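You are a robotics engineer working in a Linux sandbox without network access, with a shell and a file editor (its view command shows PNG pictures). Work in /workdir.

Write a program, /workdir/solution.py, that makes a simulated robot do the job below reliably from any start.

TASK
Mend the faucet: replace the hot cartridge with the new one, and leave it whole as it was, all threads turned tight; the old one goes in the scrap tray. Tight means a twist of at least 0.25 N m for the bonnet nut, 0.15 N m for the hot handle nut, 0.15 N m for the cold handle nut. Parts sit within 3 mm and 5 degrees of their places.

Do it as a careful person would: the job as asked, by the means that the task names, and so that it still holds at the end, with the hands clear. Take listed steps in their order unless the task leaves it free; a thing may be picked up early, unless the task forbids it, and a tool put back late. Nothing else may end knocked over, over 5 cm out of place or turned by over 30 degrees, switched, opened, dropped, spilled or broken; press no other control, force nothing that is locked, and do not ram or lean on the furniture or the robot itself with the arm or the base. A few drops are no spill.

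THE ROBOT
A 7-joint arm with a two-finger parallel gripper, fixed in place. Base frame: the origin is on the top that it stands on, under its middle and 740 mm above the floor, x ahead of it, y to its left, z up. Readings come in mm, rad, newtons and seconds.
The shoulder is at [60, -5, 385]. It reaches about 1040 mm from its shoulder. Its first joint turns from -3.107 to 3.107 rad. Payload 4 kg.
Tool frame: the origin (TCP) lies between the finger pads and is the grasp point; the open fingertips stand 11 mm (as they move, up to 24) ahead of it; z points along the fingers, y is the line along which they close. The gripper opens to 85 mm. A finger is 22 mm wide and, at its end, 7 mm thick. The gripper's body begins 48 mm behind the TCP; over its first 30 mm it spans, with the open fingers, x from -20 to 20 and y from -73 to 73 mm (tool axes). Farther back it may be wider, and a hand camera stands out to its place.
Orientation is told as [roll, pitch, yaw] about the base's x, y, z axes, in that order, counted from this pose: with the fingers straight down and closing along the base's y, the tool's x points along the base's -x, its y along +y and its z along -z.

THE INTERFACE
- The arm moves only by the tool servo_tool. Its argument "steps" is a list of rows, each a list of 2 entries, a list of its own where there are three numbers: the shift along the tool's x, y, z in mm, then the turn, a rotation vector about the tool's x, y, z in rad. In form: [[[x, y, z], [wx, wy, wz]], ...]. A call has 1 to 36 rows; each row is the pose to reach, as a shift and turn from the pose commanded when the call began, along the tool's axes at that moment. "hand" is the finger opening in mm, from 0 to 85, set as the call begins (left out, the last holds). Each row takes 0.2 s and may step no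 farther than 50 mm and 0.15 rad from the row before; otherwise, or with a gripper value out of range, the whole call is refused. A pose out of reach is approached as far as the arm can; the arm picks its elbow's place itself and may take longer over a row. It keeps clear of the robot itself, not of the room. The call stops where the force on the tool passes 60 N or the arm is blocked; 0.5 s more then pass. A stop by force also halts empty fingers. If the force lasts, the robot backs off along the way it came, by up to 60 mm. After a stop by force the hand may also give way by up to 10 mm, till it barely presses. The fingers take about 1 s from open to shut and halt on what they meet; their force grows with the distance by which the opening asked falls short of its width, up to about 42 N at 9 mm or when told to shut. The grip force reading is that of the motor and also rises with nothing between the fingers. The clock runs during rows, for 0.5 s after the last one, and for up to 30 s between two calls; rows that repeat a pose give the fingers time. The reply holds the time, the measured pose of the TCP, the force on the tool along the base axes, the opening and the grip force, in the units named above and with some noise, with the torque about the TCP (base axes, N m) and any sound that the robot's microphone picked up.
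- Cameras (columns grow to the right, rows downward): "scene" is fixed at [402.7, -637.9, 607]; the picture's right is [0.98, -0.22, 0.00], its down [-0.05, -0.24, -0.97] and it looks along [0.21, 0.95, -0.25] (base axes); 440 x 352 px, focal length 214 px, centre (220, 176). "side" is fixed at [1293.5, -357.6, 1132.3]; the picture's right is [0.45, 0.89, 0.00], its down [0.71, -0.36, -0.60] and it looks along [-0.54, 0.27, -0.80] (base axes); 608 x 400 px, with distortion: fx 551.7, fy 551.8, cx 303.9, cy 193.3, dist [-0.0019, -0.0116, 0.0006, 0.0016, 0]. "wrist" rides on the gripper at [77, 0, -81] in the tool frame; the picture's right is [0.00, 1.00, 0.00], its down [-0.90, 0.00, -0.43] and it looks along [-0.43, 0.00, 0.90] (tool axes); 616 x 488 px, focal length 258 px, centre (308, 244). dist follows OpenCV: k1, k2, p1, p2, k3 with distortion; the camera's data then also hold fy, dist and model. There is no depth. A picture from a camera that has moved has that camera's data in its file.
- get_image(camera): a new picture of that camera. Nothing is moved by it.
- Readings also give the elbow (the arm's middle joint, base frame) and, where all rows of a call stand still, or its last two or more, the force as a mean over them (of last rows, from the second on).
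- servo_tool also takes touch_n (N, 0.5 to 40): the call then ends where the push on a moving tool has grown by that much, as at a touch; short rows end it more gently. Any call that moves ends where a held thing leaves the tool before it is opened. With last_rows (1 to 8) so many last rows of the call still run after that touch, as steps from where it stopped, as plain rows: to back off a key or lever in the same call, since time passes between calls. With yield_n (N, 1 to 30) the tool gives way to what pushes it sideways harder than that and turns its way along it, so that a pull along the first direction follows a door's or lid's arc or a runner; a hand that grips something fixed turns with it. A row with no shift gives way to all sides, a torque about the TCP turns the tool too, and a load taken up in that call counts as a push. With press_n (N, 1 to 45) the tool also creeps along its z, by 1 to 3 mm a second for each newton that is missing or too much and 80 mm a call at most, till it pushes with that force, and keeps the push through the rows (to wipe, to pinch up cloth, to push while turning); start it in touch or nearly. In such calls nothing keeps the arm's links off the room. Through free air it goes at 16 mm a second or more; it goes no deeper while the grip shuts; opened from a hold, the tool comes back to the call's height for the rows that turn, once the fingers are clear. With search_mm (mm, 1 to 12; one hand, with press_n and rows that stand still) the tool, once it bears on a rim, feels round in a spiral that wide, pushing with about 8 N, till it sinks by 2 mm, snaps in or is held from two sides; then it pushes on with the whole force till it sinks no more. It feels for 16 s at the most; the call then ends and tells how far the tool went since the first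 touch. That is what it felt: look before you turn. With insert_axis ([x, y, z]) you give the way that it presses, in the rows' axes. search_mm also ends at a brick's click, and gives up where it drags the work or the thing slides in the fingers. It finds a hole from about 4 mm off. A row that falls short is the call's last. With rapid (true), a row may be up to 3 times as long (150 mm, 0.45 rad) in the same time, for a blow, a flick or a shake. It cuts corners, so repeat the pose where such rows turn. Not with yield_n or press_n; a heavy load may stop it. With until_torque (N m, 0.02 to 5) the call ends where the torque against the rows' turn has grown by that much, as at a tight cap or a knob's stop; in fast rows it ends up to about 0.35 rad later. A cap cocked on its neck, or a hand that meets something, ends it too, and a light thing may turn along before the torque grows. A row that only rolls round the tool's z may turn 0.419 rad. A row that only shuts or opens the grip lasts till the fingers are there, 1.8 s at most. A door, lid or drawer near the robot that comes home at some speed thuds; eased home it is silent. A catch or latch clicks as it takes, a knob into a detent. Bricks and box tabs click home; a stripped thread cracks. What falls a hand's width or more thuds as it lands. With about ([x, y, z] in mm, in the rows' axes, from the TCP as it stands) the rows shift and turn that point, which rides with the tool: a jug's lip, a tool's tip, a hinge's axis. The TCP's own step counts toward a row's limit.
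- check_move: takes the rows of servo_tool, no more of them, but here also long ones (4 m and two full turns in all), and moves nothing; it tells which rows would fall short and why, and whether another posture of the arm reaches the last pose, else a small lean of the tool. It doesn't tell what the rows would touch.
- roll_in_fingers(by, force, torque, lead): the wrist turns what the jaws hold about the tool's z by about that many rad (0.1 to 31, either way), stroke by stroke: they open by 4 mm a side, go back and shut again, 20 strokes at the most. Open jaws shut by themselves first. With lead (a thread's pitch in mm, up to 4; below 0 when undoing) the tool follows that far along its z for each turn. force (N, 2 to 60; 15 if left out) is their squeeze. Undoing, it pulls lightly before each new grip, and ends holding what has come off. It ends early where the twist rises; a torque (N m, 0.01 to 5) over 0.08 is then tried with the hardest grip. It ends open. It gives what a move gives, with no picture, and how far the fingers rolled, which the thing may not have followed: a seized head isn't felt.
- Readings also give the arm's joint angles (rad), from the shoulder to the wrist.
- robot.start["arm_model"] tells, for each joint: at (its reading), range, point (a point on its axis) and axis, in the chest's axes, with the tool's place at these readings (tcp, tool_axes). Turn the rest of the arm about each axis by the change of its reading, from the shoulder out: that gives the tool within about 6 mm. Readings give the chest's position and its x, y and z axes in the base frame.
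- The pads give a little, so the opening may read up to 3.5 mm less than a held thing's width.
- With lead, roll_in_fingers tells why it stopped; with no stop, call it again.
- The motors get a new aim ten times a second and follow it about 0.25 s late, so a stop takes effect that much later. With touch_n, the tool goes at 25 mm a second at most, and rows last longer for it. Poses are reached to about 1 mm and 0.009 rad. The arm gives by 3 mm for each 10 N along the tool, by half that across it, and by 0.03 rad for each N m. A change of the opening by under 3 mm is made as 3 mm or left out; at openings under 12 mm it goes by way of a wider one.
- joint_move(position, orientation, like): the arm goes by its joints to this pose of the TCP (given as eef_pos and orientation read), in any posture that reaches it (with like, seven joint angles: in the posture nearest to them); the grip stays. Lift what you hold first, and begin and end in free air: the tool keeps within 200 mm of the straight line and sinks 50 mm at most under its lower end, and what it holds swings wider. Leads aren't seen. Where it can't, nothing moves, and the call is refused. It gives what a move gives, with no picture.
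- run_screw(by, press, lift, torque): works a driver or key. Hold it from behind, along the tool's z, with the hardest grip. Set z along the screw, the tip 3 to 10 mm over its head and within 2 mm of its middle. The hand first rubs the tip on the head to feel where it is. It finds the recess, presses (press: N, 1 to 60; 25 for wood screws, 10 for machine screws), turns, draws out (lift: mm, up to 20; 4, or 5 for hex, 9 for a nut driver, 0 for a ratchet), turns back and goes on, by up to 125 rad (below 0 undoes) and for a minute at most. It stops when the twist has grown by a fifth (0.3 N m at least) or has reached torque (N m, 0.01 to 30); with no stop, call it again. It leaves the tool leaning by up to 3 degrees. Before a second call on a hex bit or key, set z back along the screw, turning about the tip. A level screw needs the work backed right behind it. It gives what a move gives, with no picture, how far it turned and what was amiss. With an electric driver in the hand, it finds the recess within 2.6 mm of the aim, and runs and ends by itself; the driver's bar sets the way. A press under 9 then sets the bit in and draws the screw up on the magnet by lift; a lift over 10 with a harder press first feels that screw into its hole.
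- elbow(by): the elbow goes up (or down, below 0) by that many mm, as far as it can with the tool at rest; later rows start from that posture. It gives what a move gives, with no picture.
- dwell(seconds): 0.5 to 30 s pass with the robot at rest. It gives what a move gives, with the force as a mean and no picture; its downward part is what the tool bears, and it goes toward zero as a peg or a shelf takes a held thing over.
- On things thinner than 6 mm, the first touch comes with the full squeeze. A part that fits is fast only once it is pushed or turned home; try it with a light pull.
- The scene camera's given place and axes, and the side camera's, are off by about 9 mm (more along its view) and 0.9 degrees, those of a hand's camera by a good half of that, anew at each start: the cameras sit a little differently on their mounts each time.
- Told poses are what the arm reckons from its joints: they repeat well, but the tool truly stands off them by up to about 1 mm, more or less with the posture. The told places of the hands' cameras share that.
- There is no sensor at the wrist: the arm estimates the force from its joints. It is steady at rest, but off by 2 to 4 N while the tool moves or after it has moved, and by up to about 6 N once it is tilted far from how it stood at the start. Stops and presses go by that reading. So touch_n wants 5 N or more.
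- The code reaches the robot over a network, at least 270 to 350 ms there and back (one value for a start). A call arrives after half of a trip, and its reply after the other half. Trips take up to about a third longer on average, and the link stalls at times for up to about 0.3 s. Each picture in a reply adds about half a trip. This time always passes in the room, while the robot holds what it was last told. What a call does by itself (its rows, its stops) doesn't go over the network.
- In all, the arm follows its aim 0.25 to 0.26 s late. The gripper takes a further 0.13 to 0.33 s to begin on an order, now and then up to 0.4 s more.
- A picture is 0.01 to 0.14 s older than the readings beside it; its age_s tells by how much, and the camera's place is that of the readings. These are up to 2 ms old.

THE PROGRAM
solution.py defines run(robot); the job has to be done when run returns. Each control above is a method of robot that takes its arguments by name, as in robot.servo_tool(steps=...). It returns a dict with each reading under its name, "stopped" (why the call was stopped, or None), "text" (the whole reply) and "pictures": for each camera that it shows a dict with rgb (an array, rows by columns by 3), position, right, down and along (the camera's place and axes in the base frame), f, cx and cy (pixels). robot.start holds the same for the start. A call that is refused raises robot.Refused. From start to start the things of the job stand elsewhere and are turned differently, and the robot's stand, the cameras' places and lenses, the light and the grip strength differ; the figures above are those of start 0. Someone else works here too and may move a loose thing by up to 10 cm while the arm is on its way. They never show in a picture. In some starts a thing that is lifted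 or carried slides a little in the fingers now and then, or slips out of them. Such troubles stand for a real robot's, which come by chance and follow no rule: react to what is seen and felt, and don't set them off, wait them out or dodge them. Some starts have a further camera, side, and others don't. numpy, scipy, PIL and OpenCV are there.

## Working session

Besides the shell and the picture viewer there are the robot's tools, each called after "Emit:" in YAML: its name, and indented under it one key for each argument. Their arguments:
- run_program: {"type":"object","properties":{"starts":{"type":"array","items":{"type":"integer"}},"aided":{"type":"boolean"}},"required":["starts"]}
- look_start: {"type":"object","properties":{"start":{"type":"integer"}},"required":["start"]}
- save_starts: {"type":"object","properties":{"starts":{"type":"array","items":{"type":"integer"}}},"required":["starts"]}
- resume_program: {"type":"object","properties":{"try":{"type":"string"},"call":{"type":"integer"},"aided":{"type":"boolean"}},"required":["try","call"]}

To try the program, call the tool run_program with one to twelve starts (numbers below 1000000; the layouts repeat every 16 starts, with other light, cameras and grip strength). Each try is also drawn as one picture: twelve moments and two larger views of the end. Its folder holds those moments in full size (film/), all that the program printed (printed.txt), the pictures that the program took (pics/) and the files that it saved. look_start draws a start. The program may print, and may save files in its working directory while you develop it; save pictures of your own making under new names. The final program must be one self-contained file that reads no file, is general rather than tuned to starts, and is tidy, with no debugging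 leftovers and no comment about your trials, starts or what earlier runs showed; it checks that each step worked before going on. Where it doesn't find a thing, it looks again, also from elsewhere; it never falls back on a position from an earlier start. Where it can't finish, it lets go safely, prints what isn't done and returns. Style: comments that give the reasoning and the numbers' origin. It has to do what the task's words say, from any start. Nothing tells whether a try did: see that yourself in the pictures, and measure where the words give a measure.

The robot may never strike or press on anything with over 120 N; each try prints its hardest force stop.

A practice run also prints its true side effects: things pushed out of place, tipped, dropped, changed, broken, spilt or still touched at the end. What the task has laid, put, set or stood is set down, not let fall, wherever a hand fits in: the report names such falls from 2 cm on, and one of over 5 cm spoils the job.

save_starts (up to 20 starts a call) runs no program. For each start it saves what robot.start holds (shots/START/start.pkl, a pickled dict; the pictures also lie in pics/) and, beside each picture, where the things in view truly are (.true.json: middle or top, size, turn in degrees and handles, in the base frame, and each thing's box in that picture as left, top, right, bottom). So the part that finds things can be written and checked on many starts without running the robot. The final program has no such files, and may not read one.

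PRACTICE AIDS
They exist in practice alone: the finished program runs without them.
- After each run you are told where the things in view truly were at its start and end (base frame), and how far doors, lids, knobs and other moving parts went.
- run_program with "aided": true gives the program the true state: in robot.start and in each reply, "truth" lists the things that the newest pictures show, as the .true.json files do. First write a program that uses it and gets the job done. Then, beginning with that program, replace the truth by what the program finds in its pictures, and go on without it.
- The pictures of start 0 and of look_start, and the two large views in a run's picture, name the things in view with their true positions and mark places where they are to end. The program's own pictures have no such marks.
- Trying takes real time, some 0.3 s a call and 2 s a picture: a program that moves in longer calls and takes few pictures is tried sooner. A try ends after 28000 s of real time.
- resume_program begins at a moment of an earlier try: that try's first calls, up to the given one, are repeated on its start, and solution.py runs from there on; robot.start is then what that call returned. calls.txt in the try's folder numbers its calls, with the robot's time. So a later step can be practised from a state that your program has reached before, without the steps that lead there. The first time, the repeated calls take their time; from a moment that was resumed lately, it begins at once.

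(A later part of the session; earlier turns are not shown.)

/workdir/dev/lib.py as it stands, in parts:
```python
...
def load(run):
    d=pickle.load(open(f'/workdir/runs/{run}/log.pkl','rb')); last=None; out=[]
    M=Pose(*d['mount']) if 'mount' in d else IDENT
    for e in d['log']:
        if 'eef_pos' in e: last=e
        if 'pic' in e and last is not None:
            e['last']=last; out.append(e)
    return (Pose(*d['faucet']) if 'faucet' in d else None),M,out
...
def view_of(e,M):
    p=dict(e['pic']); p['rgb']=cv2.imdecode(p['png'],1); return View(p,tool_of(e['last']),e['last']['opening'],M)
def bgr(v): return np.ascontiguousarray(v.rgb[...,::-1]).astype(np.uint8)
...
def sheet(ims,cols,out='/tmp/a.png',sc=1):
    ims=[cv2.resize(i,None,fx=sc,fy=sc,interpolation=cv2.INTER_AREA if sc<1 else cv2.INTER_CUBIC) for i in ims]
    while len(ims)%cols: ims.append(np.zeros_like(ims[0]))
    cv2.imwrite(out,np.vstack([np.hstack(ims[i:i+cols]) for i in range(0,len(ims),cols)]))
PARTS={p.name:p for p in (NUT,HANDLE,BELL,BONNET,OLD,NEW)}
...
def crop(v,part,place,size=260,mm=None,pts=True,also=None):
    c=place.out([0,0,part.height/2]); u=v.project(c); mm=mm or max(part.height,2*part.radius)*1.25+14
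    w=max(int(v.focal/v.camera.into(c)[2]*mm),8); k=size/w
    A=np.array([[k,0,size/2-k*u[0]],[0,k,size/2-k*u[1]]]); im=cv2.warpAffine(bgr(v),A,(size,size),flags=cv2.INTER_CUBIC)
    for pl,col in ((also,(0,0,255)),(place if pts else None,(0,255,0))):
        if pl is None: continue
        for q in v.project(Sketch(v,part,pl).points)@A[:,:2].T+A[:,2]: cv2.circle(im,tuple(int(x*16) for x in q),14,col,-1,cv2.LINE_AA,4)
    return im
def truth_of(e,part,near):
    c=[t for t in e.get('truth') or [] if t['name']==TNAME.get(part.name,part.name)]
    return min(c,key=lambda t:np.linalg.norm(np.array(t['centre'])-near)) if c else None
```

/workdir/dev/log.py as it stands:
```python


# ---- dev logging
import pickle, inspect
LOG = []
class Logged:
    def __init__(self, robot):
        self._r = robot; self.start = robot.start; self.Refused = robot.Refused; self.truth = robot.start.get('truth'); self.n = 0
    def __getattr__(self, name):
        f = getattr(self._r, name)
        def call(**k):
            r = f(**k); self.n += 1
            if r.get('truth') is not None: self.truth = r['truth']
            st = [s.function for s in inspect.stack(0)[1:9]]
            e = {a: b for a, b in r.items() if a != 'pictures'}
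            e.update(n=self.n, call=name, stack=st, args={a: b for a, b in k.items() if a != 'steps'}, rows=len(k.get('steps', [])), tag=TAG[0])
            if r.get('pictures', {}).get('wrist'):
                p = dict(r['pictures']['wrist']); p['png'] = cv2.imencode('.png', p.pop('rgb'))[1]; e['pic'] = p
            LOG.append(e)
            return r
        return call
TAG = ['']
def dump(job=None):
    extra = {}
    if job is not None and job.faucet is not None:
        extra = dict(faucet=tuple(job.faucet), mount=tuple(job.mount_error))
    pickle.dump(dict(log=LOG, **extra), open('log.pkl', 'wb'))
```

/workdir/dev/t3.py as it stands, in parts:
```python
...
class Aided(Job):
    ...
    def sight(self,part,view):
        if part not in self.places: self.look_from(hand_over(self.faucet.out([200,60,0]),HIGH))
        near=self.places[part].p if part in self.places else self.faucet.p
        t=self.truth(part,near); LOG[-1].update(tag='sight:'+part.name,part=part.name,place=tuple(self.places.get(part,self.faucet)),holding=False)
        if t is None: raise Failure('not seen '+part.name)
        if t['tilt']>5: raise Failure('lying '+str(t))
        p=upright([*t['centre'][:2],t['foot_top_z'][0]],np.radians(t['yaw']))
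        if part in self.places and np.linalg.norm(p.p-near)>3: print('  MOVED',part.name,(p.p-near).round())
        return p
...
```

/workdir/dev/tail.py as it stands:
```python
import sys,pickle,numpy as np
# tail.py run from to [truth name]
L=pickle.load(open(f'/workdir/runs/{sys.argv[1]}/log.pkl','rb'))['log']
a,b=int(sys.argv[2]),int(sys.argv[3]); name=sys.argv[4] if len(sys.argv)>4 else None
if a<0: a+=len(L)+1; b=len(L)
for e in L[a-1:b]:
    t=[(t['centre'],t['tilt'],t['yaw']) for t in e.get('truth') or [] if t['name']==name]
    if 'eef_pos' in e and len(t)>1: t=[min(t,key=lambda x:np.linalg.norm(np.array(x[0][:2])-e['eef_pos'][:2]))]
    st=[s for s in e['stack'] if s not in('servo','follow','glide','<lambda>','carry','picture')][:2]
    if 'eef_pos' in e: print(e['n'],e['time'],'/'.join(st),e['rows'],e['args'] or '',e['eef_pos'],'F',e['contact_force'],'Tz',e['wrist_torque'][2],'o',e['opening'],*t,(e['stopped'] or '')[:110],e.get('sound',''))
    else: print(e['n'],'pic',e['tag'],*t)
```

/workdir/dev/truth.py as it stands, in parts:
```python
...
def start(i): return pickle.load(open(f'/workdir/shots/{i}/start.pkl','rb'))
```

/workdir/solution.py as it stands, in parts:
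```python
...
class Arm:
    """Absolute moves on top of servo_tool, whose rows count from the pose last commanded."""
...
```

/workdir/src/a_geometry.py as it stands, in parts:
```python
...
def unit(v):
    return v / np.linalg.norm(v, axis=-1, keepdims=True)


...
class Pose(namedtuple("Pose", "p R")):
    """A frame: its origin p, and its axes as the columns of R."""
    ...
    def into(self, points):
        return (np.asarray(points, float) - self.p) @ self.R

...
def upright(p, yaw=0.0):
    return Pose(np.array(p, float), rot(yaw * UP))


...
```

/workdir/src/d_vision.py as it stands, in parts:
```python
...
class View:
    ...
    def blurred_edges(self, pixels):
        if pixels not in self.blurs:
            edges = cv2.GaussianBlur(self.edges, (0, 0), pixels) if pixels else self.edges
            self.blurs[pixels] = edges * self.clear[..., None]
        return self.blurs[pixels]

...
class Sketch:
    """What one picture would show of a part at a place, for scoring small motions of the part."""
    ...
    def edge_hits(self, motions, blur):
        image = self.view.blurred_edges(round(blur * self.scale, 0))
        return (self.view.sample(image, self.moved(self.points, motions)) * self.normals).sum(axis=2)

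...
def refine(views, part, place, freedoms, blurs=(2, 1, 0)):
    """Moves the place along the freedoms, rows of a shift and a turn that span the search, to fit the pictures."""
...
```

View /tmp/a.png

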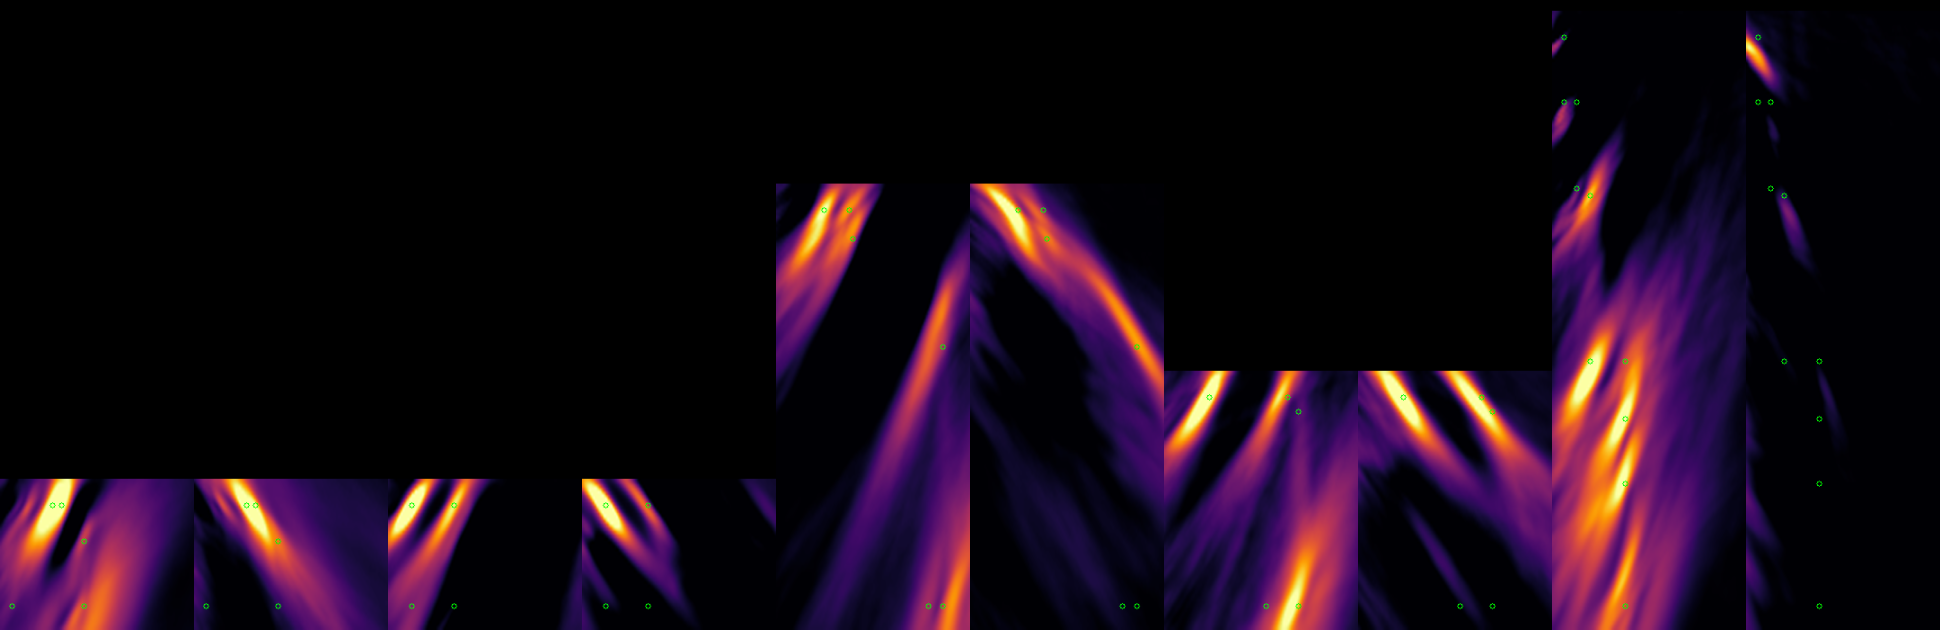

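```bash
cd /workdir && ls runs/018_start2 runs/018_start2/film | head -40; for r in 017_start9 018_start2 018_start10 018_start11; do echo == $r; tail -n 8 runs/$r/printed.txt | cut -c1-200; done; python3 dev/tail.py 018_start2 -12 0 'bonnet nut' | cut -c1-260; python3 dev/tail.py 017_start9 -8 0 'cross handle' | cut -c1-260
```

```text
runs/018_start2:
calls.txt
film
film.png
log.pkl
pics
printed.txt
solution.py

runs/018_start2/film:
00_0s.png
01_24s.png
02_46s.png
03_70s.png
04_95s.png
05_122s.png
06_145s.png
07_186s.png
08_237s.png
09_298s.png
10_353s.png
11_430s.png
== 017_start9
  59 unscrewed handle nut off [0.1 0.  3. ] tilt 0 open 24.8
FAIL there is no room on the table for the cross handle
== 018_start2
new cartridge touched True gap 14.7
  pressed to -3.6 None
  198 down new cartridge off [-0.1 -0.5  4.1] tilt 0 open 12.7
  200 released new cartridge off [-0.1 -0.5  4.1] tilt 0 open 36.5
  202 left new cartridge off [-0.1 -0.5  4.1] tilt 0 open 36.5
  209 hover bonnet nut off [-75.  -20.    0.5] tilt 0 open 62.3
  211 around bonnet nut off [-75.  -20.    0.5] tilt 0 open 62.3
FAIL the fingers closed to 0 mm on the bonnet nut
== 018_start10
    [0.26, 0.07, 0.13, 0.11]
    [0.25, 0.2, 0.1, 0.13]
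    [0.22, 0.24, 0.03, 0.11]
    [0.31, 0.25, 0.07, 0.0]
    [0.32, 0.15, 0.16, 0.17]
    [0.33, 0.23, 0.16, 0.16]
    [0.54, 0.44, 0.27, 0.27]
FAIL the trim bell slipped out of the fingers
== 018_start11
    [0.61, 0.24, 0.04, 0.35]
    [0.03, 0.57, 0.01, 0.45]
    [0.49, 0.38, 0.1, -0.01]
    [0.13, 0.49, 0.24, 0.05]
    [0.2, 0.5, 0.2, 0.07]
trim bell touched True gap 0.5
cross handle touched True gap 0.4
FAIL the handle nut slipped out of the fingers
204 415.5 travel/locate 18  [358.9, 217.7, 117.3] F [-0.2, -1.1, -0.5] Tz -0.23 o 62.3 ([359.0, 217.0, 15.0], 0, 71.0)  
205 pic sight:bonnet nut ([359.0, 217.0, 15.0], 0, 71.0)
206 417.3 grip/reach_for 1 {'hand': 62.0} [359.1, 217.7, 117.5] F [-0.3, -1.1, -0.5] Tz -0.23 o 62.3 ([359.0, 217.0, 15.0], 0, 71.0)  
207 419.6 travel/reach_for 7  [359.2, 216.8, 63.7] F [-0.4, -1.1, 1.4] Tz -0.22 o 62.3 ([284.0, 197.0, 15.0], 0, 71.0)  
208 420.9 line/settle 2  [359.2, 216.9, 63.7] F [-0.3, -1.1, 1.4] Tz -0.23 o 62.3 ([284.0, 197.0, 15.0], 0, 71.0)  
209 pic hover:bonnet nut ([284.0, 197.0, 15.0], 0, 71.0)
210 423.9 feel/reach_for 8 {'touch_n': 8} [359.2, 217.0, 36.2] F [0.2, -0.4, 0.3] Tz -0.11 o 62.3 ([284.0, 197.0, 15.0], 0, 71.0)  
211 pic around:bonnet nut ([284.0, 197.0, 15.0], 0, 71.0)
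212 426.6 grip/close_on 1 {'hand': 0.0} [359.3, 217.1, 36.3] F [0.2, -0.2, 0.6] Tz -0.11 o 0.0 ([284.0, 197.0, 15.0], 0, 71.0)  
213 pic fail ([284.0, 197.0, 15.0], 0, 71.0)
214 429.1 line/run 5  [359.2, 217.0, 136.7] F [-0.2, 0.0, 0.5] Tz -0.12 o 0.0 ([284.0, 197.0, 15.0], 0, 71.0)  
215 pic fail ([284.0, 197.0, 15.0], 0, 71.0)
78 pic around:cross handle ([395.0, 169.0, 121.0], 0, 45.0) ([538.0, 312.0, 121.0], 0, 45.0)
79 159.9 grip/close_on 1 {'hand': 0.0} [394.8, 169.3, 139.9] F [1.6, 0.3, 0.0] Tz -0.12 o 31.2 ([395.0, 169.0, 121.0], 0, 45.0)  
80 pic gripped:cross handle ([395.0, 169.0, 121.0], 0, 45.0) ([538.0, 312.0, 121.0], 0, 45.0)
81 163.3 lift_off/take_off 10  [394.8, 169.0, 172.9] F [2.7, 0.1, -0.8] Tz 0.0 o 31.2 ([395.0, 169.0, 154.0], 0, 45.0)  
82 pic lifted:cross handle ([395.0, 169.0, 154.0], 0, 45.0) ([538.0, 312.0, 121.0], 0, 45.0)
83 pic fail ([395.0, 169.0, 154.0], 0, 45.0) ([538.0, 312.0, 121.0], 0, 45.0)
84 166.2 line/run 5  [394.7, 168.9, 272.9] F [0.5, -0.1, 0.5] Tz -0.19 o 31.2 ([395.0, 169.0, 254.0], 0, 45.0)  
85 pic fail ([395.0, 169.0, 254.0], 0, 45.0) ([538.0, 312.0, 121.0], 0, 45.0)
```

```bash
cd /workdir && python3 dev/tail.py 018_start1 225 262 'bonnet nut' | cut -c1-210; python3 - <<'E'
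import pickle,glob,json
s=pickle.load(open('/workdir/shots/0/start.pkl','rb'))
print([ (j['range']) for j in s['arm_model']['joints']] if 'joints' in s['arm_model'] else s['arm_model'])
E
```

```text
225 445.0 line/let_go 7  [449.2, -110.1, 154.9] F [0.0, 0.5, 2.8] Tz 0.0 o 36.5 ([544.0, 7.0, 15.0], 0, 73.0)  
226 pic left:new cartridge ([544.0, 7.0, 15.0], 0, 73.0)
227 447.2 grip/locate 1 {'hand': 62.0} [449.1, -109.9, 154.5] F [-0.1, 0.6, 2.8] Tz -0.01 o 62.4 ([544.0, 7.0, 15.0], 0, 73.0)  
228 451.8 travel/locate 17  [545.0, 7.3, 117.5] F [0.2, 0.3, 0.5] Tz 0.04 o 62.4 ([544.0, 7.0, 15.0], 0, 73.0)  
229 pic sight:bonnet nut ([544.0, 7.0, 15.0], 0, 73.0)
230 453.6 grip/reach_for 1 {'hand': 62.0} [545.0, 7.3, 117.6] F [0.3, 0.3, 0.6] Tz 0.04 o 62.4 ([544.0, 7.0, 15.0], 0, 73.0)  
231 455.9 travel/reach_for 7  [544.5, 6.4, 63.7] F [0.2, -1.2, 0.2] Tz 0.05 o 62.7 ([544.0, 7.0, 15.0], 0, 73.0)  
232 457.2 line/settle 2  [544.7, 6.4, 63.9] F [0.3, -1.1, 0.2] Tz 0.05 o 62.7 ([544.0, 7.0, 15.0], 0, 73.0)  
233 pic hover:bonnet nut ([544.0, 7.0, 15.0], 0, 73.0)
234 460.1 feel/reach_for 8 {'touch_n': 8} [544.5, 6.7, 36.3] F [-1.5, -0.8, 0.0] Tz 0.02 o 62.4 ([544.0, 7.0, 15.0], 0, 73.0)  
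235 pic around:bonnet nut ([544.0, 7.0, 15.0], 0, 73.0)
236 462.3 grip/close_on 1 {'hand': 0.0} [544.6, 6.7, 36.7] F [-1.5, -0.7, 0.0] Tz 0.02 o 37.8 ([544.0, 7.0, 15.0], 0, 73.0)  
237 pic gripped:bonnet nut ([544.0, 7.0, 15.0], 0, 73.0)
238 467.8 pick_up/fit 13  [544.1, 7.2, 129.8] F [0.5, -1.4, -0.9] Tz -0.18 o 37.8 ([544.0, 7.0, 108.0], 0, 73.0)  
239 pic lifted:bonnet nut ([544.0, 7.0, 108.0], 0, 73.0)
240 473.0 travel/put_on 18  [449.4, -110.1, 183.3] F [-1.7, -1.8, 0.8] Tz -0.11 o 37.8 ([449.0, -110.0, 161.0], 0, 0.0)  
241 pic in hand:bonnet nut ([449.0, -110.0, 161.0], 0, 0.0)
242 474.7 line/settle 2  [449.2, -110.5, 177.2] F [-1.7, -0.9, 0.9] Tz -0.14 o 37.8 ([449.0, -111.0, 155.0], 0, 0.0)  
243 pic aligned:bonnet nut ([449.0, -110.0, 155.0], 0, 0.0)
244 480.4 feel/put_on 22 {'touch_n': 6} [449.4, -109.8, 122.7] F [-2.1, -0.4, 0.6] Tz 0.09 o 37.8 ([449.0, -110.0, 101.0], 0, 0.0)  
245 482.9 feel/put_on 10 {'touch_n': 6} [449.3, -110.0, 106.4] F [-0.4, 0.0, 1.4] Tz -0.02 o 37.8 ([449.0, -110.0, 84.0], 0, 0.0) stopped in row 8: the force on the tool changed by as much as was asked; the com
246 485.3 stroke/tighten 6 {'until_torque': 0.35} [449.7, -109.9, 105.9] F [-0.9, 0.5, 2.5] Tz -0.05 o 37.8 ([449.0, -110.0, 84.0], 0, -127.0)  
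247 486.9 grip/regrip 1 {'hand': 47.5} [449.6, -110.1, 106.1] F [-1.3, -0.2, 0.9] Tz -0.04 o 48.0 ([449.0, -110.0, 84.0], 0, -127.0)  
248 491.0 stroke/regrip 11  [449.6, -109.8, 105.8] F [0.1, -0.4, 2.8] Tz -0.09 o 48.0 ([449.0, -110.0, 84.0], 0, -127.0)  
249 492.3 line/settle 2  [449.7, -109.9, 106.0] F [0.1, -0.6, 2.9] Tz -0.1 o 48.0 ([449.0, -110.0, 84.0], 0, -127.0)  
250 494.3 grip/close_on 1 {'hand': 0.0} [449.3, -110.2, 106.1] F [-2.1, -0.6, 2.9] Tz -0.09 o 38.7 ([449.0, -110.0, 84.0], 0, -127.0)  
251 499.2 stroke/tighten 12 {'until_torque': 0.35} [449.5, -110.0, 104.7] F [-3.2, -2.0, 1.0] Tz -0.01 o 38.7 ([449.0, -110.0, 83.0], 0, -19.0)  
252 500.6 grip/regrip 1 {'hand': 47.5} [450.0, -109.9, 104.9] F [-0.9, -0.9, 0.8] Tz -0.06 o 48.0 ([449.0, -110.0, 83.0], 0, -19.0)  
253 504.5 stroke/regrip 11  [450.2, -110.5, 104.9] F [0.0, 0.4, 0.9] Tz -0.01 o 48.0 ([449.0, -110.0, 83.0], 0, -19.0)  
254 505.8 line/settle 2  [449.7, -109.7, 104.9] F [0.1, 0.4, 0.1] Tz -0.03 o 48.0 ([449.0, -110.0, 83.0], 0, -19.0)  
255 507.4 grip/close_on 1 {'hand': 0.0} [449.3, -109.8, 105.0] F [0.0, 0.5, 0.3] Tz -0.05 o 38.4 ([449.0, -110.0, 83.0], 0, -19.0)  
256 511.8 stroke/tighten 12 {'until_torque': 0.35} [449.2, -110.3, 103.8] F [-1.5, -2.0, 0.6] Tz -0.05 o 38.4 ([449.0, -110.0, 82.0], 0, 88.0)  
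257 513.2 grip/regrip 1 {'hand': 47.5} [449.5, -109.9, 103.8] F [0.5, -0.3, 0.1] Tz -0.07 o 47.7 ([449.0, -110.0, 82.0], 0, 88.0)  
258 517.0 stroke/regrip 12  [450.4, -110.4, 104.7] F [0.2, -0.2, 0.2] Tz -0.17 o 47.7 ([449.0, -110.0, 82.0], 0, 88.0)  
259 518.2 line/settle 2  [450.1, -110.0, 104.3] F [0.1, 0.0, 0.3] Tz -0.14 o 47.7 ([449.0, -110.0, 82.0], 0, 88.0)  
260 519.5 line/settle 2  [450.1, -110.0, 104.2] F [0.1, 0.1, 0.2] Tz -0.15 o 47.7 ([449.0, -110.0, 82.0], 0, 88.0)  
261 521.6 grip/close_on 1 {'hand': 0.0} [449.6, -110.3, 104.3] F [0.1, -0.2, 0.3] Tz -0.14 o 38.4 ([449.0, -110.0, 82.0], 0, 88.0)  
262 527.1 stroke/tighten 12 {'until_torque': 0.35} [449.6, -110.0, 103.2] F [0.4, -1.1, 0.3] Tz -0.18 o 38.4 ([449.0, -110.0, 81.0], 0, -164.0)  
{'at': [-0.04765, 0.51156, 0.61837, 1.4481, -0.30037, 1.27549, -2.44992], 'range': [[-3.05433, 3.05433], [-2.19911, 2.19911], [-3.05433, 3.05433], [0.03491, 2.53073], [-3.05433, 3.05433], [-2.04204, 2.04204], [-3.05433, 3.05433]], 'point': [[60.0, 0.0, -128.3], [59.7, -5.4, 0.0], [162.3, -16.6, 183.5], [268.7, -16.5, 365.1], [425.7, -138.9, 303.0], [503.9, -203.5, 272.4], [504.2, -203.6, 104.9]], 'axis': [[0.0, 0.0, 1.0], [0.0477, 0.9989, 0.0], [-0.489, 0.0233, -0.872], [0.5437, 0.7898, -0.2838], [-0.7368, 0.6112, 0.2892], [0.6383, 0.7698, -0.0006], [-0.0011, 0.0017, 1.0]], 'slides': [False, False, False, False, False, False, False], 'tcp': [504.3, -203.9, -37.1], 'tool_axes': [[-1.0, 0.0005, -0.0011], [0.0005, 1.0, -0.0017], [0.0011, -0.0017, -1.0]]}
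```

```bash
cd /workdir && python3 dev/tail.py 018_start1 268 290 'bonnet nut' | cut -c1-230;  python3 dev/tail.py 018_start1 300 460 'hot handle nut' | grep -n tighten | cut -c1-200
```

```text
268 543.3 grip/regrip 1 {'hand': 47.5} [449.6, -110.3, 101.8] F [-1.4, -1.3, 0.8] Tz 0.03 o 48.0 ([449.0, -110.0, 80.0], 0, -56.0)  
269 547.2 stroke/regrip 11  [449.9, -110.6, 102.2] F [-1.3, -1.9, 0.6] Tz -0.17 o 48.0 ([449.0, -110.0, 80.0], 0, -56.0)  
270 548.5 line/settle 2  [449.5, -110.2, 102.0] F [-1.3, -1.8, 0.8] Tz -0.12 o 48.0 ([449.0, -110.0, 80.0], 0, -56.0)  
271 550.7 grip/close_on 1 {'hand': 0.0} [449.5, -110.2, 102.0] F [-1.6, -1.8, 1.0] Tz -0.13 o 37.8 ([449.0, -110.0, 80.0], 0, -56.0)  
272 554.7 stroke/tighten 12 {'until_torque': 0.35} [449.3, -110.2, 100.6] F [-0.4, -0.7, 0.2] Tz 0.15 o 37.8 ([449.0, -110.0, 79.0], 0, 52.0)  
273 556.1 grip/regrip 1 {'hand': 47.5} [449.3, -110.2, 100.6] F [-0.2, -0.7, 0.2] Tz 0.11 o 48.0 ([449.0, -110.0, 79.0], 0, 52.0)  
274 559.1 stroke/regrip 9  [449.1, -109.7, 100.5] F [0.9, -0.5, 0.1] Tz -0.06 o 48.0 ([449.0, -110.0, 79.0], 0, 52.0)  
275 560.3 line/settle 2  [449.1, -109.8, 100.4] F [0.8, -0.6, 0.0] Tz -0.05 o 48.0 ([449.0, -110.0, 79.0], 0, 52.0)  
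276 561.9 grip/close_on 1 {'hand': 0.0} [449.5, -110.2, 100.6] F [0.7, -0.9, 1.8] Tz -0.05 o 38.1 ([449.0, -110.0, 79.0], 0, 52.0)  
277 563.3 stroke/tighten 2 {'until_torque': 0.35} [449.5, -110.2, 100.5] F [-0.9, 0.1, 2.5] Tz -0.05 o 38.1 ([449.0, -110.0, 79.0], 0, 29.0)  
278 566.8 stroke/tighten 26 {'until_torque': 0.3} [449.6, -110.3, 100.4] F [0.9, -1.1, 0.0] Tz -0.21 o 38.1 ([449.0, -110.0, 79.0], 0, 6.0) stopped in row 12: the torque grew by the amount asked; the commanded pose is now the meas
279 568.2 grip/twist_home 1 {'hand': 47.5} [449.6, -110.3, 100.3] F [1.4, 0.3, 0.2] Tz -0.06 o 48.0 ([449.0, -110.0, 79.0], 0, 6.0)  
280 569.5 mean_twist/twist_home 2  [449.6, -110.3, 100.3] F [1.4, 0.4, 0.3] Tz -0.05 o 48.0 ([449.0, -110.0, 79.0], 0, 6.0)  
281 570.7 mean_twist/twist_home 2  [449.6, -110.3, 100.3] F [1.4, 0.3, 0.3] Tz -0.05 o 48.0 ([449.0, -110.0, 79.0], 0, 6.0)  
282 571.9 mean_twist/twist_home 2  [449.6, -110.3, 100.3] F [1.6, 0.4, 0.2] Tz -0.05 o 48.0 ([449.0, -110.0, 79.0], 0, 6.0)  
283 573.2 mean_twist/twist_home 2  [449.6, -110.3, 100.3] F [1.5, 0.4, 0.1] Tz -0.05 o 48.0 ([449.0, -110.0, 79.0], 0, 6.0)  
284 575.2 grip/close_on 1 {'hand': 0.0} [449.6, -110.3, 100.4] F [1.4, 0.2, 0.3] Tz -0.22 o 38.1 ([449.0, -110.0, 79.0], 0, 7.0)  
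285 576.3 stroke/twist_home 1  [449.6, -110.3, 100.4] F [0.4, -1.0, -0.6] Tz -0.1 o 37.8 ([449.0, -110.0, 79.0], 0, 5.0)  
286 577.5 mean_twist/twist_home 2  [449.6, -110.3, 100.3] F [0.1, -1.4, 0.9] Tz -0.14 o 37.8 ([449.0, -110.0, 79.0], 0, 5.0)  
287 578.8 mean_twist/twist_home 2  [449.6, -110.3, 100.3] F [0.7, -2.0, 0.3] Tz -0.33 o 37.8 ([449.0, -110.0, 79.0], 0, 5.0)  
288 580.0 mean_twist/twist_home 2  [449.6, -110.3, 100.2] F [0.3, -0.8, 0.6] Tz -0.24 o 37.8 ([449.0, -110.0, 79.0], 0, 6.0)  
289 581.2 mean_twist/twist_home 2  [449.6, -110.3, 100.2] F [-0.6, -2.1, -0.2] Tz -0.33 o 37.8 ([449.0, -110.0, 79.0], 0, 6.0)  
290 582.2 stroke/twist_home 1  [449.6, -110.3, 100.1] F [-0.4, 1.0, 0.0] Tz 0.31 o 37.8 ([449.0, -110.0, 79.0], 0, 4.0)  
36:335 643.1 stroke/tighten 26 {'until_torque': 0.3} [449.7, -110.5, 100.8] F [0.3, -0.3, -0.7] Tz 0.01 o 38.1 ([454.0, 6.0, 7.0], 0, 66.0)  
37:336 644.5 stroke/tighten 26 {'until_torque': 0.3} [449.7, -110.3, 100.8] F [-1.3, 0.4, 1.9] Tz -0.58 o 37.8 ([454.0, 6.0, 7.0], 0, 66.0) stopped in row 3: the torque grew by the amount asked; the c
```

```bash
cd /workdir && cat > dev/t4.py <<'E'
def run(robot):
    r=Logged(robot); arm=Arm(r)
    def show(tag,x):
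        r.get_image(camera='wrist')
        t=[(t['centre'],t['yaw']) for t in r.truth if t['name']=='bonnet nut']
        print(tag,t,x['time'],x['orientation'],x['eef_pos'],x['wrist_torque'],x['opening'],x['stopped'],'|',x['text'][:420].replace('\n',' '))
    for k,(by,tq) in enumerate(((0.15,0.35),(3,0.35),(3,0.35),(3,0.5),(3,1.0))):
        show(f'roll {by} {tq}',r.roll_in_fingers(by=by,force=40,torque=tq,lead=1.5))
E
cat src/*.py dev/log.py dev/t4.py > solution.py
```

```text
(no output)
```

Emit:
resume_program:
  try: "018_start1"
  call: 277
  aided: true

```text
start 1: the program ran to its end; ended at 625 s after 10 calls; force stops 0; side effects: none; picture: runs/019_start1/film.png
truly, at the start (base frame, mm): new cartridge middle [786.0, -204.0, 40.0], turned -87.0 degrees; trim bell middle [449.0, -110.0, 83.0], turned 0.0 degrees; cross handle middle [449.0, -110.0, 121.0], turned 0.0 degrees; trim bell middle [651.0, -110.0, 83.0], turned 0.0 degrees; cross handle middle [651.0, -110.0, 121.0], turned 0.0 degrees; hot handle nut middle [449.0, -110.0, 135.0], turned 0.0 degrees; cold handle nut middle [651.0, -110.0, 135.0], turned 0.0 degrees; scrap tray inside top [828.0, 33.0, 4.0], turned 7.0 degrees; leaflet middle [468.0, 242.0, 133.0], turned 18.0 degrees
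truly, at the end (base frame, mm): new cartridge middle [449.0, -110.0, 96.0], turned -16.0 degrees; trim bell middle [304.0, -159.0, 28.0], turned 0.0 degrees; cross handle middle [348.0, -9.0, 7.0], turned 0.0 degrees; trim bell middle [651.0, -110.0, 83.0], turned 0.0 degrees; cross handle middle [651.0, -110.0, 121.0], turned 0.0 degrees; bonnet nut middle [449.0, -110.0, 79.0], turned -11.0 degrees; hot handle nut middle [454.0, 6.0, 7.0], turned 66.0 degrees; cold handle nut middle [651.0, -110.0, 135.0], turned 0.0 degrees; hot cartridge middle [788.0, 30.0, 44.0], turned 0.0 degrees; scrap tray inside top [828.0, 33.0, 4.0], turned 7.0 degrees; leaflet middle [468.0, 242.0, 133.0], turned 18.0 degrees; scrap tray middle [828.0, 33.0, 14.0], turned 7.0 degrees
419, 0.124] elbow: [316.9, -118.9, 696.0] chest position: [-0.1, -0.1, 384.8] chest axes: [[1.0, 0.0, 0.0], [0.0, 1.0, 0.0], [0.0, 0.0, 1.0]] fingers rolled: 0.1
roll 3 0.35 [([449.0, -110.0, 79.0], -8.0)] 583.4 [-0.002, 0.007, 2.759] [450.0, -110.3, 100.5] [-0.13, -0.11, -0.09] 57.3 the twist at the wrist rose to the torque asked for | time: 583.4 eef_pos: [450.0, -110.3, 100.5] orientation: [-0.002, 0.007, 2.759] contact_force: [-1.7, -0.2, -0.2] mean force: [-1.44, -0.23, -0.41] wrist_torque: [-0.13, -0.11, -0.09] opening: 57.3 grasp_force: 0.0 joint angles: [-0.326, 0.731, -0.066, 2.009, 0.112, 0.398, -0.208] elbow: [323.9, -94.8, 698.9] chest position: [-0.1, -0.1, 384.8] chest axes: [[1.0, 0.0, 0.0], [0.0, 1.0, 0.0], [0.0, 0.0, 1.0]] fingers r
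roll 3 0.35 [([449.0, -110.0, 79.0], -9.0)] 597.6 [0.0, 0.007, 2.716] [450.2, -110.3, 99.8] [-0.16, -0.08, -0.07] 57.3 the twist at the wrist rose to the torque asked for | time: 597.6 eef_pos: [450.2, -110.3, 99.8] orientation: [0.0, 0.007, 2.716] contact_force: [-0.9, -0.5, 0.2] mean force: [-0.88, -0.34, 0.13] wrist_torque: [-0.16, -0.08, -0.07] opening: 57.3 grasp_force: 0.0 joint angles: [-0.314, 0.731, -0.051, 2.011, 0.091, 0.396, -0.234] elbow: [325.1, -92.0, 698.1] chest position: [-0.1, -0.1, 384.8] chest axes: [[1.0, 0.0, 0.0], [0.0, 1.0, 0.0], [0.0, 0.0, 1.0]] fingers rolled:
roll 3 0.5 [([449.0, -110.0, 79.0], -10.0)] 611.8 [0.002, 0.009, 2.705] [450.8, -110.6, 99.6] [0.0, 0.14, -0.03] 57.3 the twist at the wrist rose to the torque asked for | time: 611.8 eef_pos: [450.8, -110.6, 99.6] orientation: [0.002, 0.009, 2.705] contact_force: [0.1, -1.2, -0.3] mean force: [0.22, -1.16, -0.33] wrist_torque: [0.0, 0.14, -0.03] opening: 57.3 grasp_force: 0.0 joint angles: [-0.309, 0.731, -0.045, 2.009, 0.084, 0.396, -0.237] elbow: [325.8, -90.0, 698.0] chest position: [-0.1, -0.1, 384.8] chest axes: [[1.0, 0.0, 0.0], [0.0, 1.0, 0.0], [0.0, 0.0, 1.0]] fingers rolled: 
roll 3 1.0 [([449.0, -110.0, 79.0], -11.0)] 624.4 [-0.004, -0.004, -0.299] [449.8, -109.9, 100.4] [-0.21, -0.01, -0.15] 57.0 None | time: 624.4 eef_pos: [449.8, -109.9, 100.4] orientation: [-0.004, -0.004, -0.299] contact_force: [-0.5, 0.2, -0.1] mean force: [-0.59, 0.02, 0.05] wrist_torque: [-0.21, -0.01, -0.15] opening: 57.0 grasp_force: 0.2 joint angles: [0.239, 0.855, 0.764, 2.028, -0.984, 0.674, -2.253] elbow: [372.9, 69.0, 658.0] chest position: [-0.1, -0.1, 384.8] chest axes: [[1.0, 0.0, 0.0], [0.0, 1.0, 0.0], [0.0, 0.0, 1.0]] fingers roll
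```

```bash
cd /workdir && cut -c1-120 runs/019_start1/printed.txt; tail -n 12 runs/019_start1/calls.txt | cut -c1-200
cat > /tmp/v.py <<'E'
exec(open('/workdir/dev/lib.py').read())
ims=[]
for run in ['017_start0','018_start1']:
  for tag in ('gripped','in hand'):
    F,M,E=load(run)
    for name in ['handle nut','cross handle','trim bell','bonnet nut','new cartridge']:
        part=PARTS[name]
        es=[e for e in E if e.get('part')==name and e['tag'].split(':')[0]==tag]
        e=es[-1]
        v=view_of(e,M); pl=Pose(*e['place'])
        v.rgb[np.isnan(v.clear)]*=np.array([1,0.6,0.6],np.float32)
        ims.append(crop(v,part,pl,300,pts=False))
sheet(ims,5)
E
rm -f /tmp/a.png; python3 /tmp/v.py
```

```text
roll 0.15 0.35 [([449.0, -110.0, 79.0], 20.0)] 568.1 [0.002, 0.005, -2.99] [449.6, -110.1, 100.6] [-0.2, 0.11, 0.02] 57.
roll 3 0.35 [([449.0, -110.0, 79.0], -8.0)] 583.4 [-0.002, 0.007, 2.759] [450.0, -110.3, 100.5] [-0.13, -0.11, -0.09] 57
roll 3 0.35 [([449.0, -110.0, 79.0], -9.0)] 597.6 [0.0, 0.007, 2.716] [450.2, -110.3, 99.8] [-0.16, -0.08, -0.07] 57.3 t
roll 3 0.5 [([449.0, -110.0, 79.0], -10.0)] 611.8 [0.002, 0.009, 2.705] [450.8, -110.6, 99.6] [0.0, 0.14, -0.03] 57.3 th
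roll 3 1.0 [([449.0, -110.0, 79.0], -11.0)] 624.4 [-0.004, -0.004, -0.299] [449.8, -109.9, 100.4] [-0.21, -0.01, -0.15] 
276 561.9 s servo_tool
277 563.3 s servo_tool
278 568.1 s roll_in_fingers
279 568.4 s get_image
280 583.4 s roll_in_fingers
281 583.7 s get_image
282 597.6 s roll_in_fingers
283 597.9 s get_image
284 611.8 s roll_in_fingers
285 612.2 s get_image
286 624.4 s roll_in_fingers
287 624.7 s get_image
```

View /tmp/a.png

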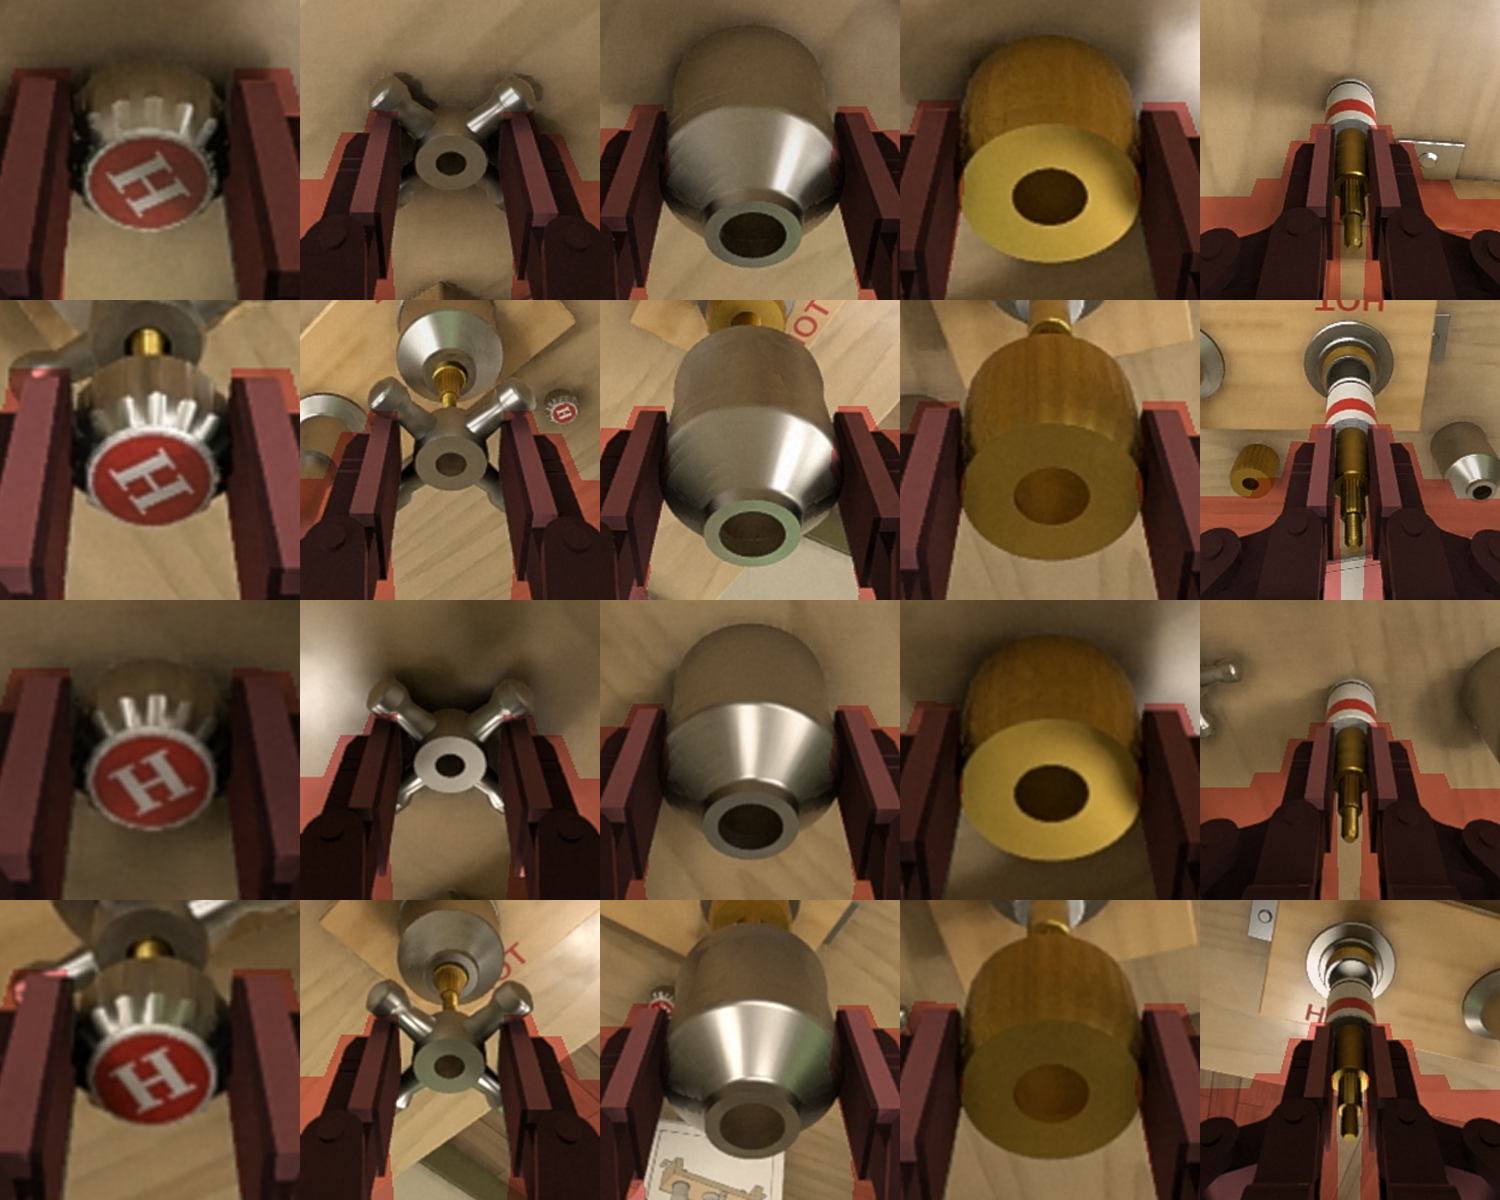

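```bash
cd /workdir; cat > /tmp/tune.py <<'E'
exec(open('/workdir/dev/lib.py').read())
RUNS=['017_start0','018_start1','018_start9','018_start2','018_start10','018_start11','018_start4']
XY=np.array([[3,0,0,0,0,0],[0,3,0,0,0,0]],float)
name=sys.argv[1]; base=PARTS[name]
MK={'trim bell':(lambda x:((22,0),(x[0],0),(x[0],x[1]),(x[2],x[3]),(x[4],55),(x[5],55)),[24,38,11.5,52,11,7.4]),
 'bonnet nut':(lambda x:((15,0),(x[0],0),(x[1],29),(x[2],29)),[19.5,18,7.2]),
 'handle nut':(lambda x:((2.5,0),(x[0],0),(x[0],x[1]),(x[2],14),(x[3],14)),[12.5,9,9.4,8.2]),
 'cross handle':(lambda x:((x[1],0),(x[0],0),(x[0],14),(x[1],14)),[10,4.2]),
 'new cartridge':(lambda x:((11,0),(11,x[0]),(11,x[1]),(11,x[2]),(x[3],x[2]),(x[3],x[4]),(x[5],x[4]),(x[5],x[6]),(2.5,x[6]),(2.5,x[7])),[17,26,34,6.2,57,4.3,70,79])}
mk,x=MK[name]; x=np.array(x,float)
S=[]
for run in RUNS:
    F,M,E=load(run); k=0
    for e in E:
        if e.get('part')!=name or e['tag'].split(':')[0] not in('hover','left','released','sight','around','gripped','down'): continue
        t=truth_of(e,base,Pose(*e['place']).p)
        if t is None or t['tilt']>1: continue
        pl=upright([*t['centre'][:2],t['foot_top_z'][0]],np.radians(t['yaw']))
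        v=view_of(e,M)
        if np.linalg.norm(v.camera.into(pl.p))>230 or np.linalg.norm(pl.p-Pose(*e['place']).p)>8: continue
        v.blurred_edges(0); v.blurred_edges(1);v.blurred_edges(2); v.brass; v.redpaint
        for a in ('edges','warmth','red'): v.__dict__.pop(a,None) if a!='edges' else None
        S.append([v,pl,pl]); k+=1
        if k>=7: break
print(len(S))
def total(x):
    p=replace(base,profile=mk(x)); s=0
    for v,pl,cur in S:
        sk=Sketch(v,p,cur,1.0); g=np.array([[a,b,0,0,0,0] for a in (-.4,0,.4) for b in (-.4,0,.4)])
        s+=(np.nan_to_num(sk.edge_hits(g,0))@sk.lengths).max()/sk.lengths.sum()
    return s/len(S)
for it in range(3):
    p=replace(base,profile=mk(x))
    for s in S: s[2]=refine([s[0]],p,s[1],XY,(1,0,0))[0]
    D=np.array([s[2].p-s[1].p for s in S]); tw=np.array([(s[2].p-s[1].p)@unit((s[0].camera.p-s[1].p)*[1,1,0]) for s in S])
    print(x.round(2),round(total(x),3),'sd',D.std(0).round(2),'toward',tw.mean().round(2),tw.std().round(2))
    for i in range(len(x)):
        c=[x+d*np.eye(len(x))[i]*(1 if x[i]<25.5 and not(name=='new cartridge' and i==0) else 2) for d in (-.6,-.3,0,.3,.6)]
        x=max(c,key=total)
print(x.round(2))
E
(for n in 'trim bell' 'bonnet nut' 'handle nut'; do echo $n; python3 /tmp/tune.py "$n"; done) > /tmp/o1 2>&1 &
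(for n in 'cross handle' 'new cartridge'; do echo $n; python3 /tmp/tune.py "$n"; done) > /tmp/o2 2>&1; wait; cat /tmp/o1 /tmp/o2
```

```text
trim bell
47
[24.  38.  11.5 52.  11.   7.4] 0.382 sd [0.48 0.62 0.  ] toward 0.2 0.54
[23.4 39.2 11.2 52.  10.4  7.1] 0.464 sd [0.45 0.66 0.  ] toward 0.48 0.6
[23.1 39.8 11.2 52.  10.4  7.1] 0.476 sd [0.44 0.66 0.  ] toward 0.58 0.6
[23.1 39.8 11.2 52.  10.4  7.1]
bonnet nut
41
[19.5 18.   7.2] 0.524 sd [0.59 0.62 0.  ] toward -0.08 0.57
[18.9 17.4  6.9] 0.627 sd [0.45 0.55 0.  ] toward 0.18 0.46
[18.9 16.8  6.9] 0.661 sd [0.45 0.6  0.  ] toward 0.38 0.44
[18.9 16.8  6.9]
handle nut
40
[12.5  9.   9.4  8.2] 0.516 sd [0.5  0.45 0.  ] toward -0.02 0.5
[11.9  8.4  8.8  8.2] 0.541 sd [0.6  0.51 0.  ] toward 0.06 0.52
[11.9  8.4  8.2  7.9] 0.582 sd [0.45 0.45 0.  ] toward 0.07 0.49
[11.9  8.4  7.9  7.9]
cross handle
46
[10.   4.2] 0.44 sd [0.5  0.63 0.  ] toward 0.4 0.49
[9.7 4.5] 0.446 sd [0.52 0.68 0.  ] toward 0.51 0.49
[9.7 4.5] 0.446 sd [0.52 0.68 0.  ] toward 0.51 0.49
[9.7 4.5]
new cartridge
42
[17.  26.  34.   6.2 57.   4.3 70.  79. ] 0.443 sd [0.94 0.92 0.  ] toward -0.56 1.06
[18.2 26.6 32.8  6.2 57.   3.7 68.8 77.8] 0.491 sd [0.85 0.72 0.  ] toward -0.31 0.92
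[18.8 27.2 32.2  5.9 56.4  3.4 68.2 76.6] 0.501 sd [0.8  0.63 0.  ] toward -0.56 0.8
[18.8 26.6 32.2  5.9 56.4  2.8 67.6 76.6]
```

```bash
cd /workdir
python3 - <<'E'
import pickle,glob,collections
C=collections.Counter()
for r in sorted(glob.glob('runs/01[78]*/log.pkl')):
    L=pickle.load(open(r,'rb'))['log']
    for i,e in enumerate(L):
        s=e.get('stopped')
        if s:
            import re
            C[re.sub(r'\d+','#',s)[:170]]+=1
            if 'left' in s: print(r,e['n'],e['stack'][:5],e['opening'],e['grasp_force'],e.get('sound'),e['rows'],s[:200])
for k,v in C.items(): print(v,k)
print([k for k in L[20].keys()])
E
cat > /tmp/v.py <<'E'
exec(open('/workdir/dev/lib.py').read())
ims=[]
for run in ['017_start0','018_start1']:
    F,M,E=load(run)
    for name,tag in [('old cartridge','hover'),('old cartridge','over spot'),('old cartridge','left'),('new cartridge','released')]:
        part=PARTS[name]
        e=[e for e in E if e.get('part')==name and e['tag'].split(':')[0]==tag][-1]
        v=view_of(e,M); pl=Pose(*e['place'])
        ims.append(crop(v,part,pl,400,mm=70,pts=False) if tag!='over spot' else cv2.resize(bgr(v),(400,400)))
sheet(ims,4)
E
rm -f /tmp/a.png; python3 /tmp/v.py
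```

```text
runs/018_start10/log.pkl 328 ['servo', 'follow', 'glide', '<lambda>', 'carry'] 34.1 1.3 None 13 stopped in row 8: the held thing left the tool; the commanded pose is now the measured one
runs/018_start11/log.pkl 457 ['servo', 'follow', 'glide', '<lambda>', 'carry'] 0.0 28.1 None 13 stopped in row 10: the held thing left the tool; the commanded pose is now the measured one
runs/018_start4/log.pkl 149 ['servo', 'follow', 'glide', 'travel', '<lambda>'] 14.3 1.2 None 23 stopped in row 18: the held thing left the tool; the commanded pose is now the measured one
59 stopped in row #: the force on the tool changed by as much as was asked; the commanded pose now lies on the row's line, as far along as the tool got
12 stopped in row #: the torque grew by the amount asked; the commanded pose is now the measured one
3 stopped in row #: the held thing left the tool; the commanded pose is now the measured one
['stopped', 'text', 'taken', 'truth', 'n', 'call', 'stack', 'args', 'rows', 'tag', 'pic']
```

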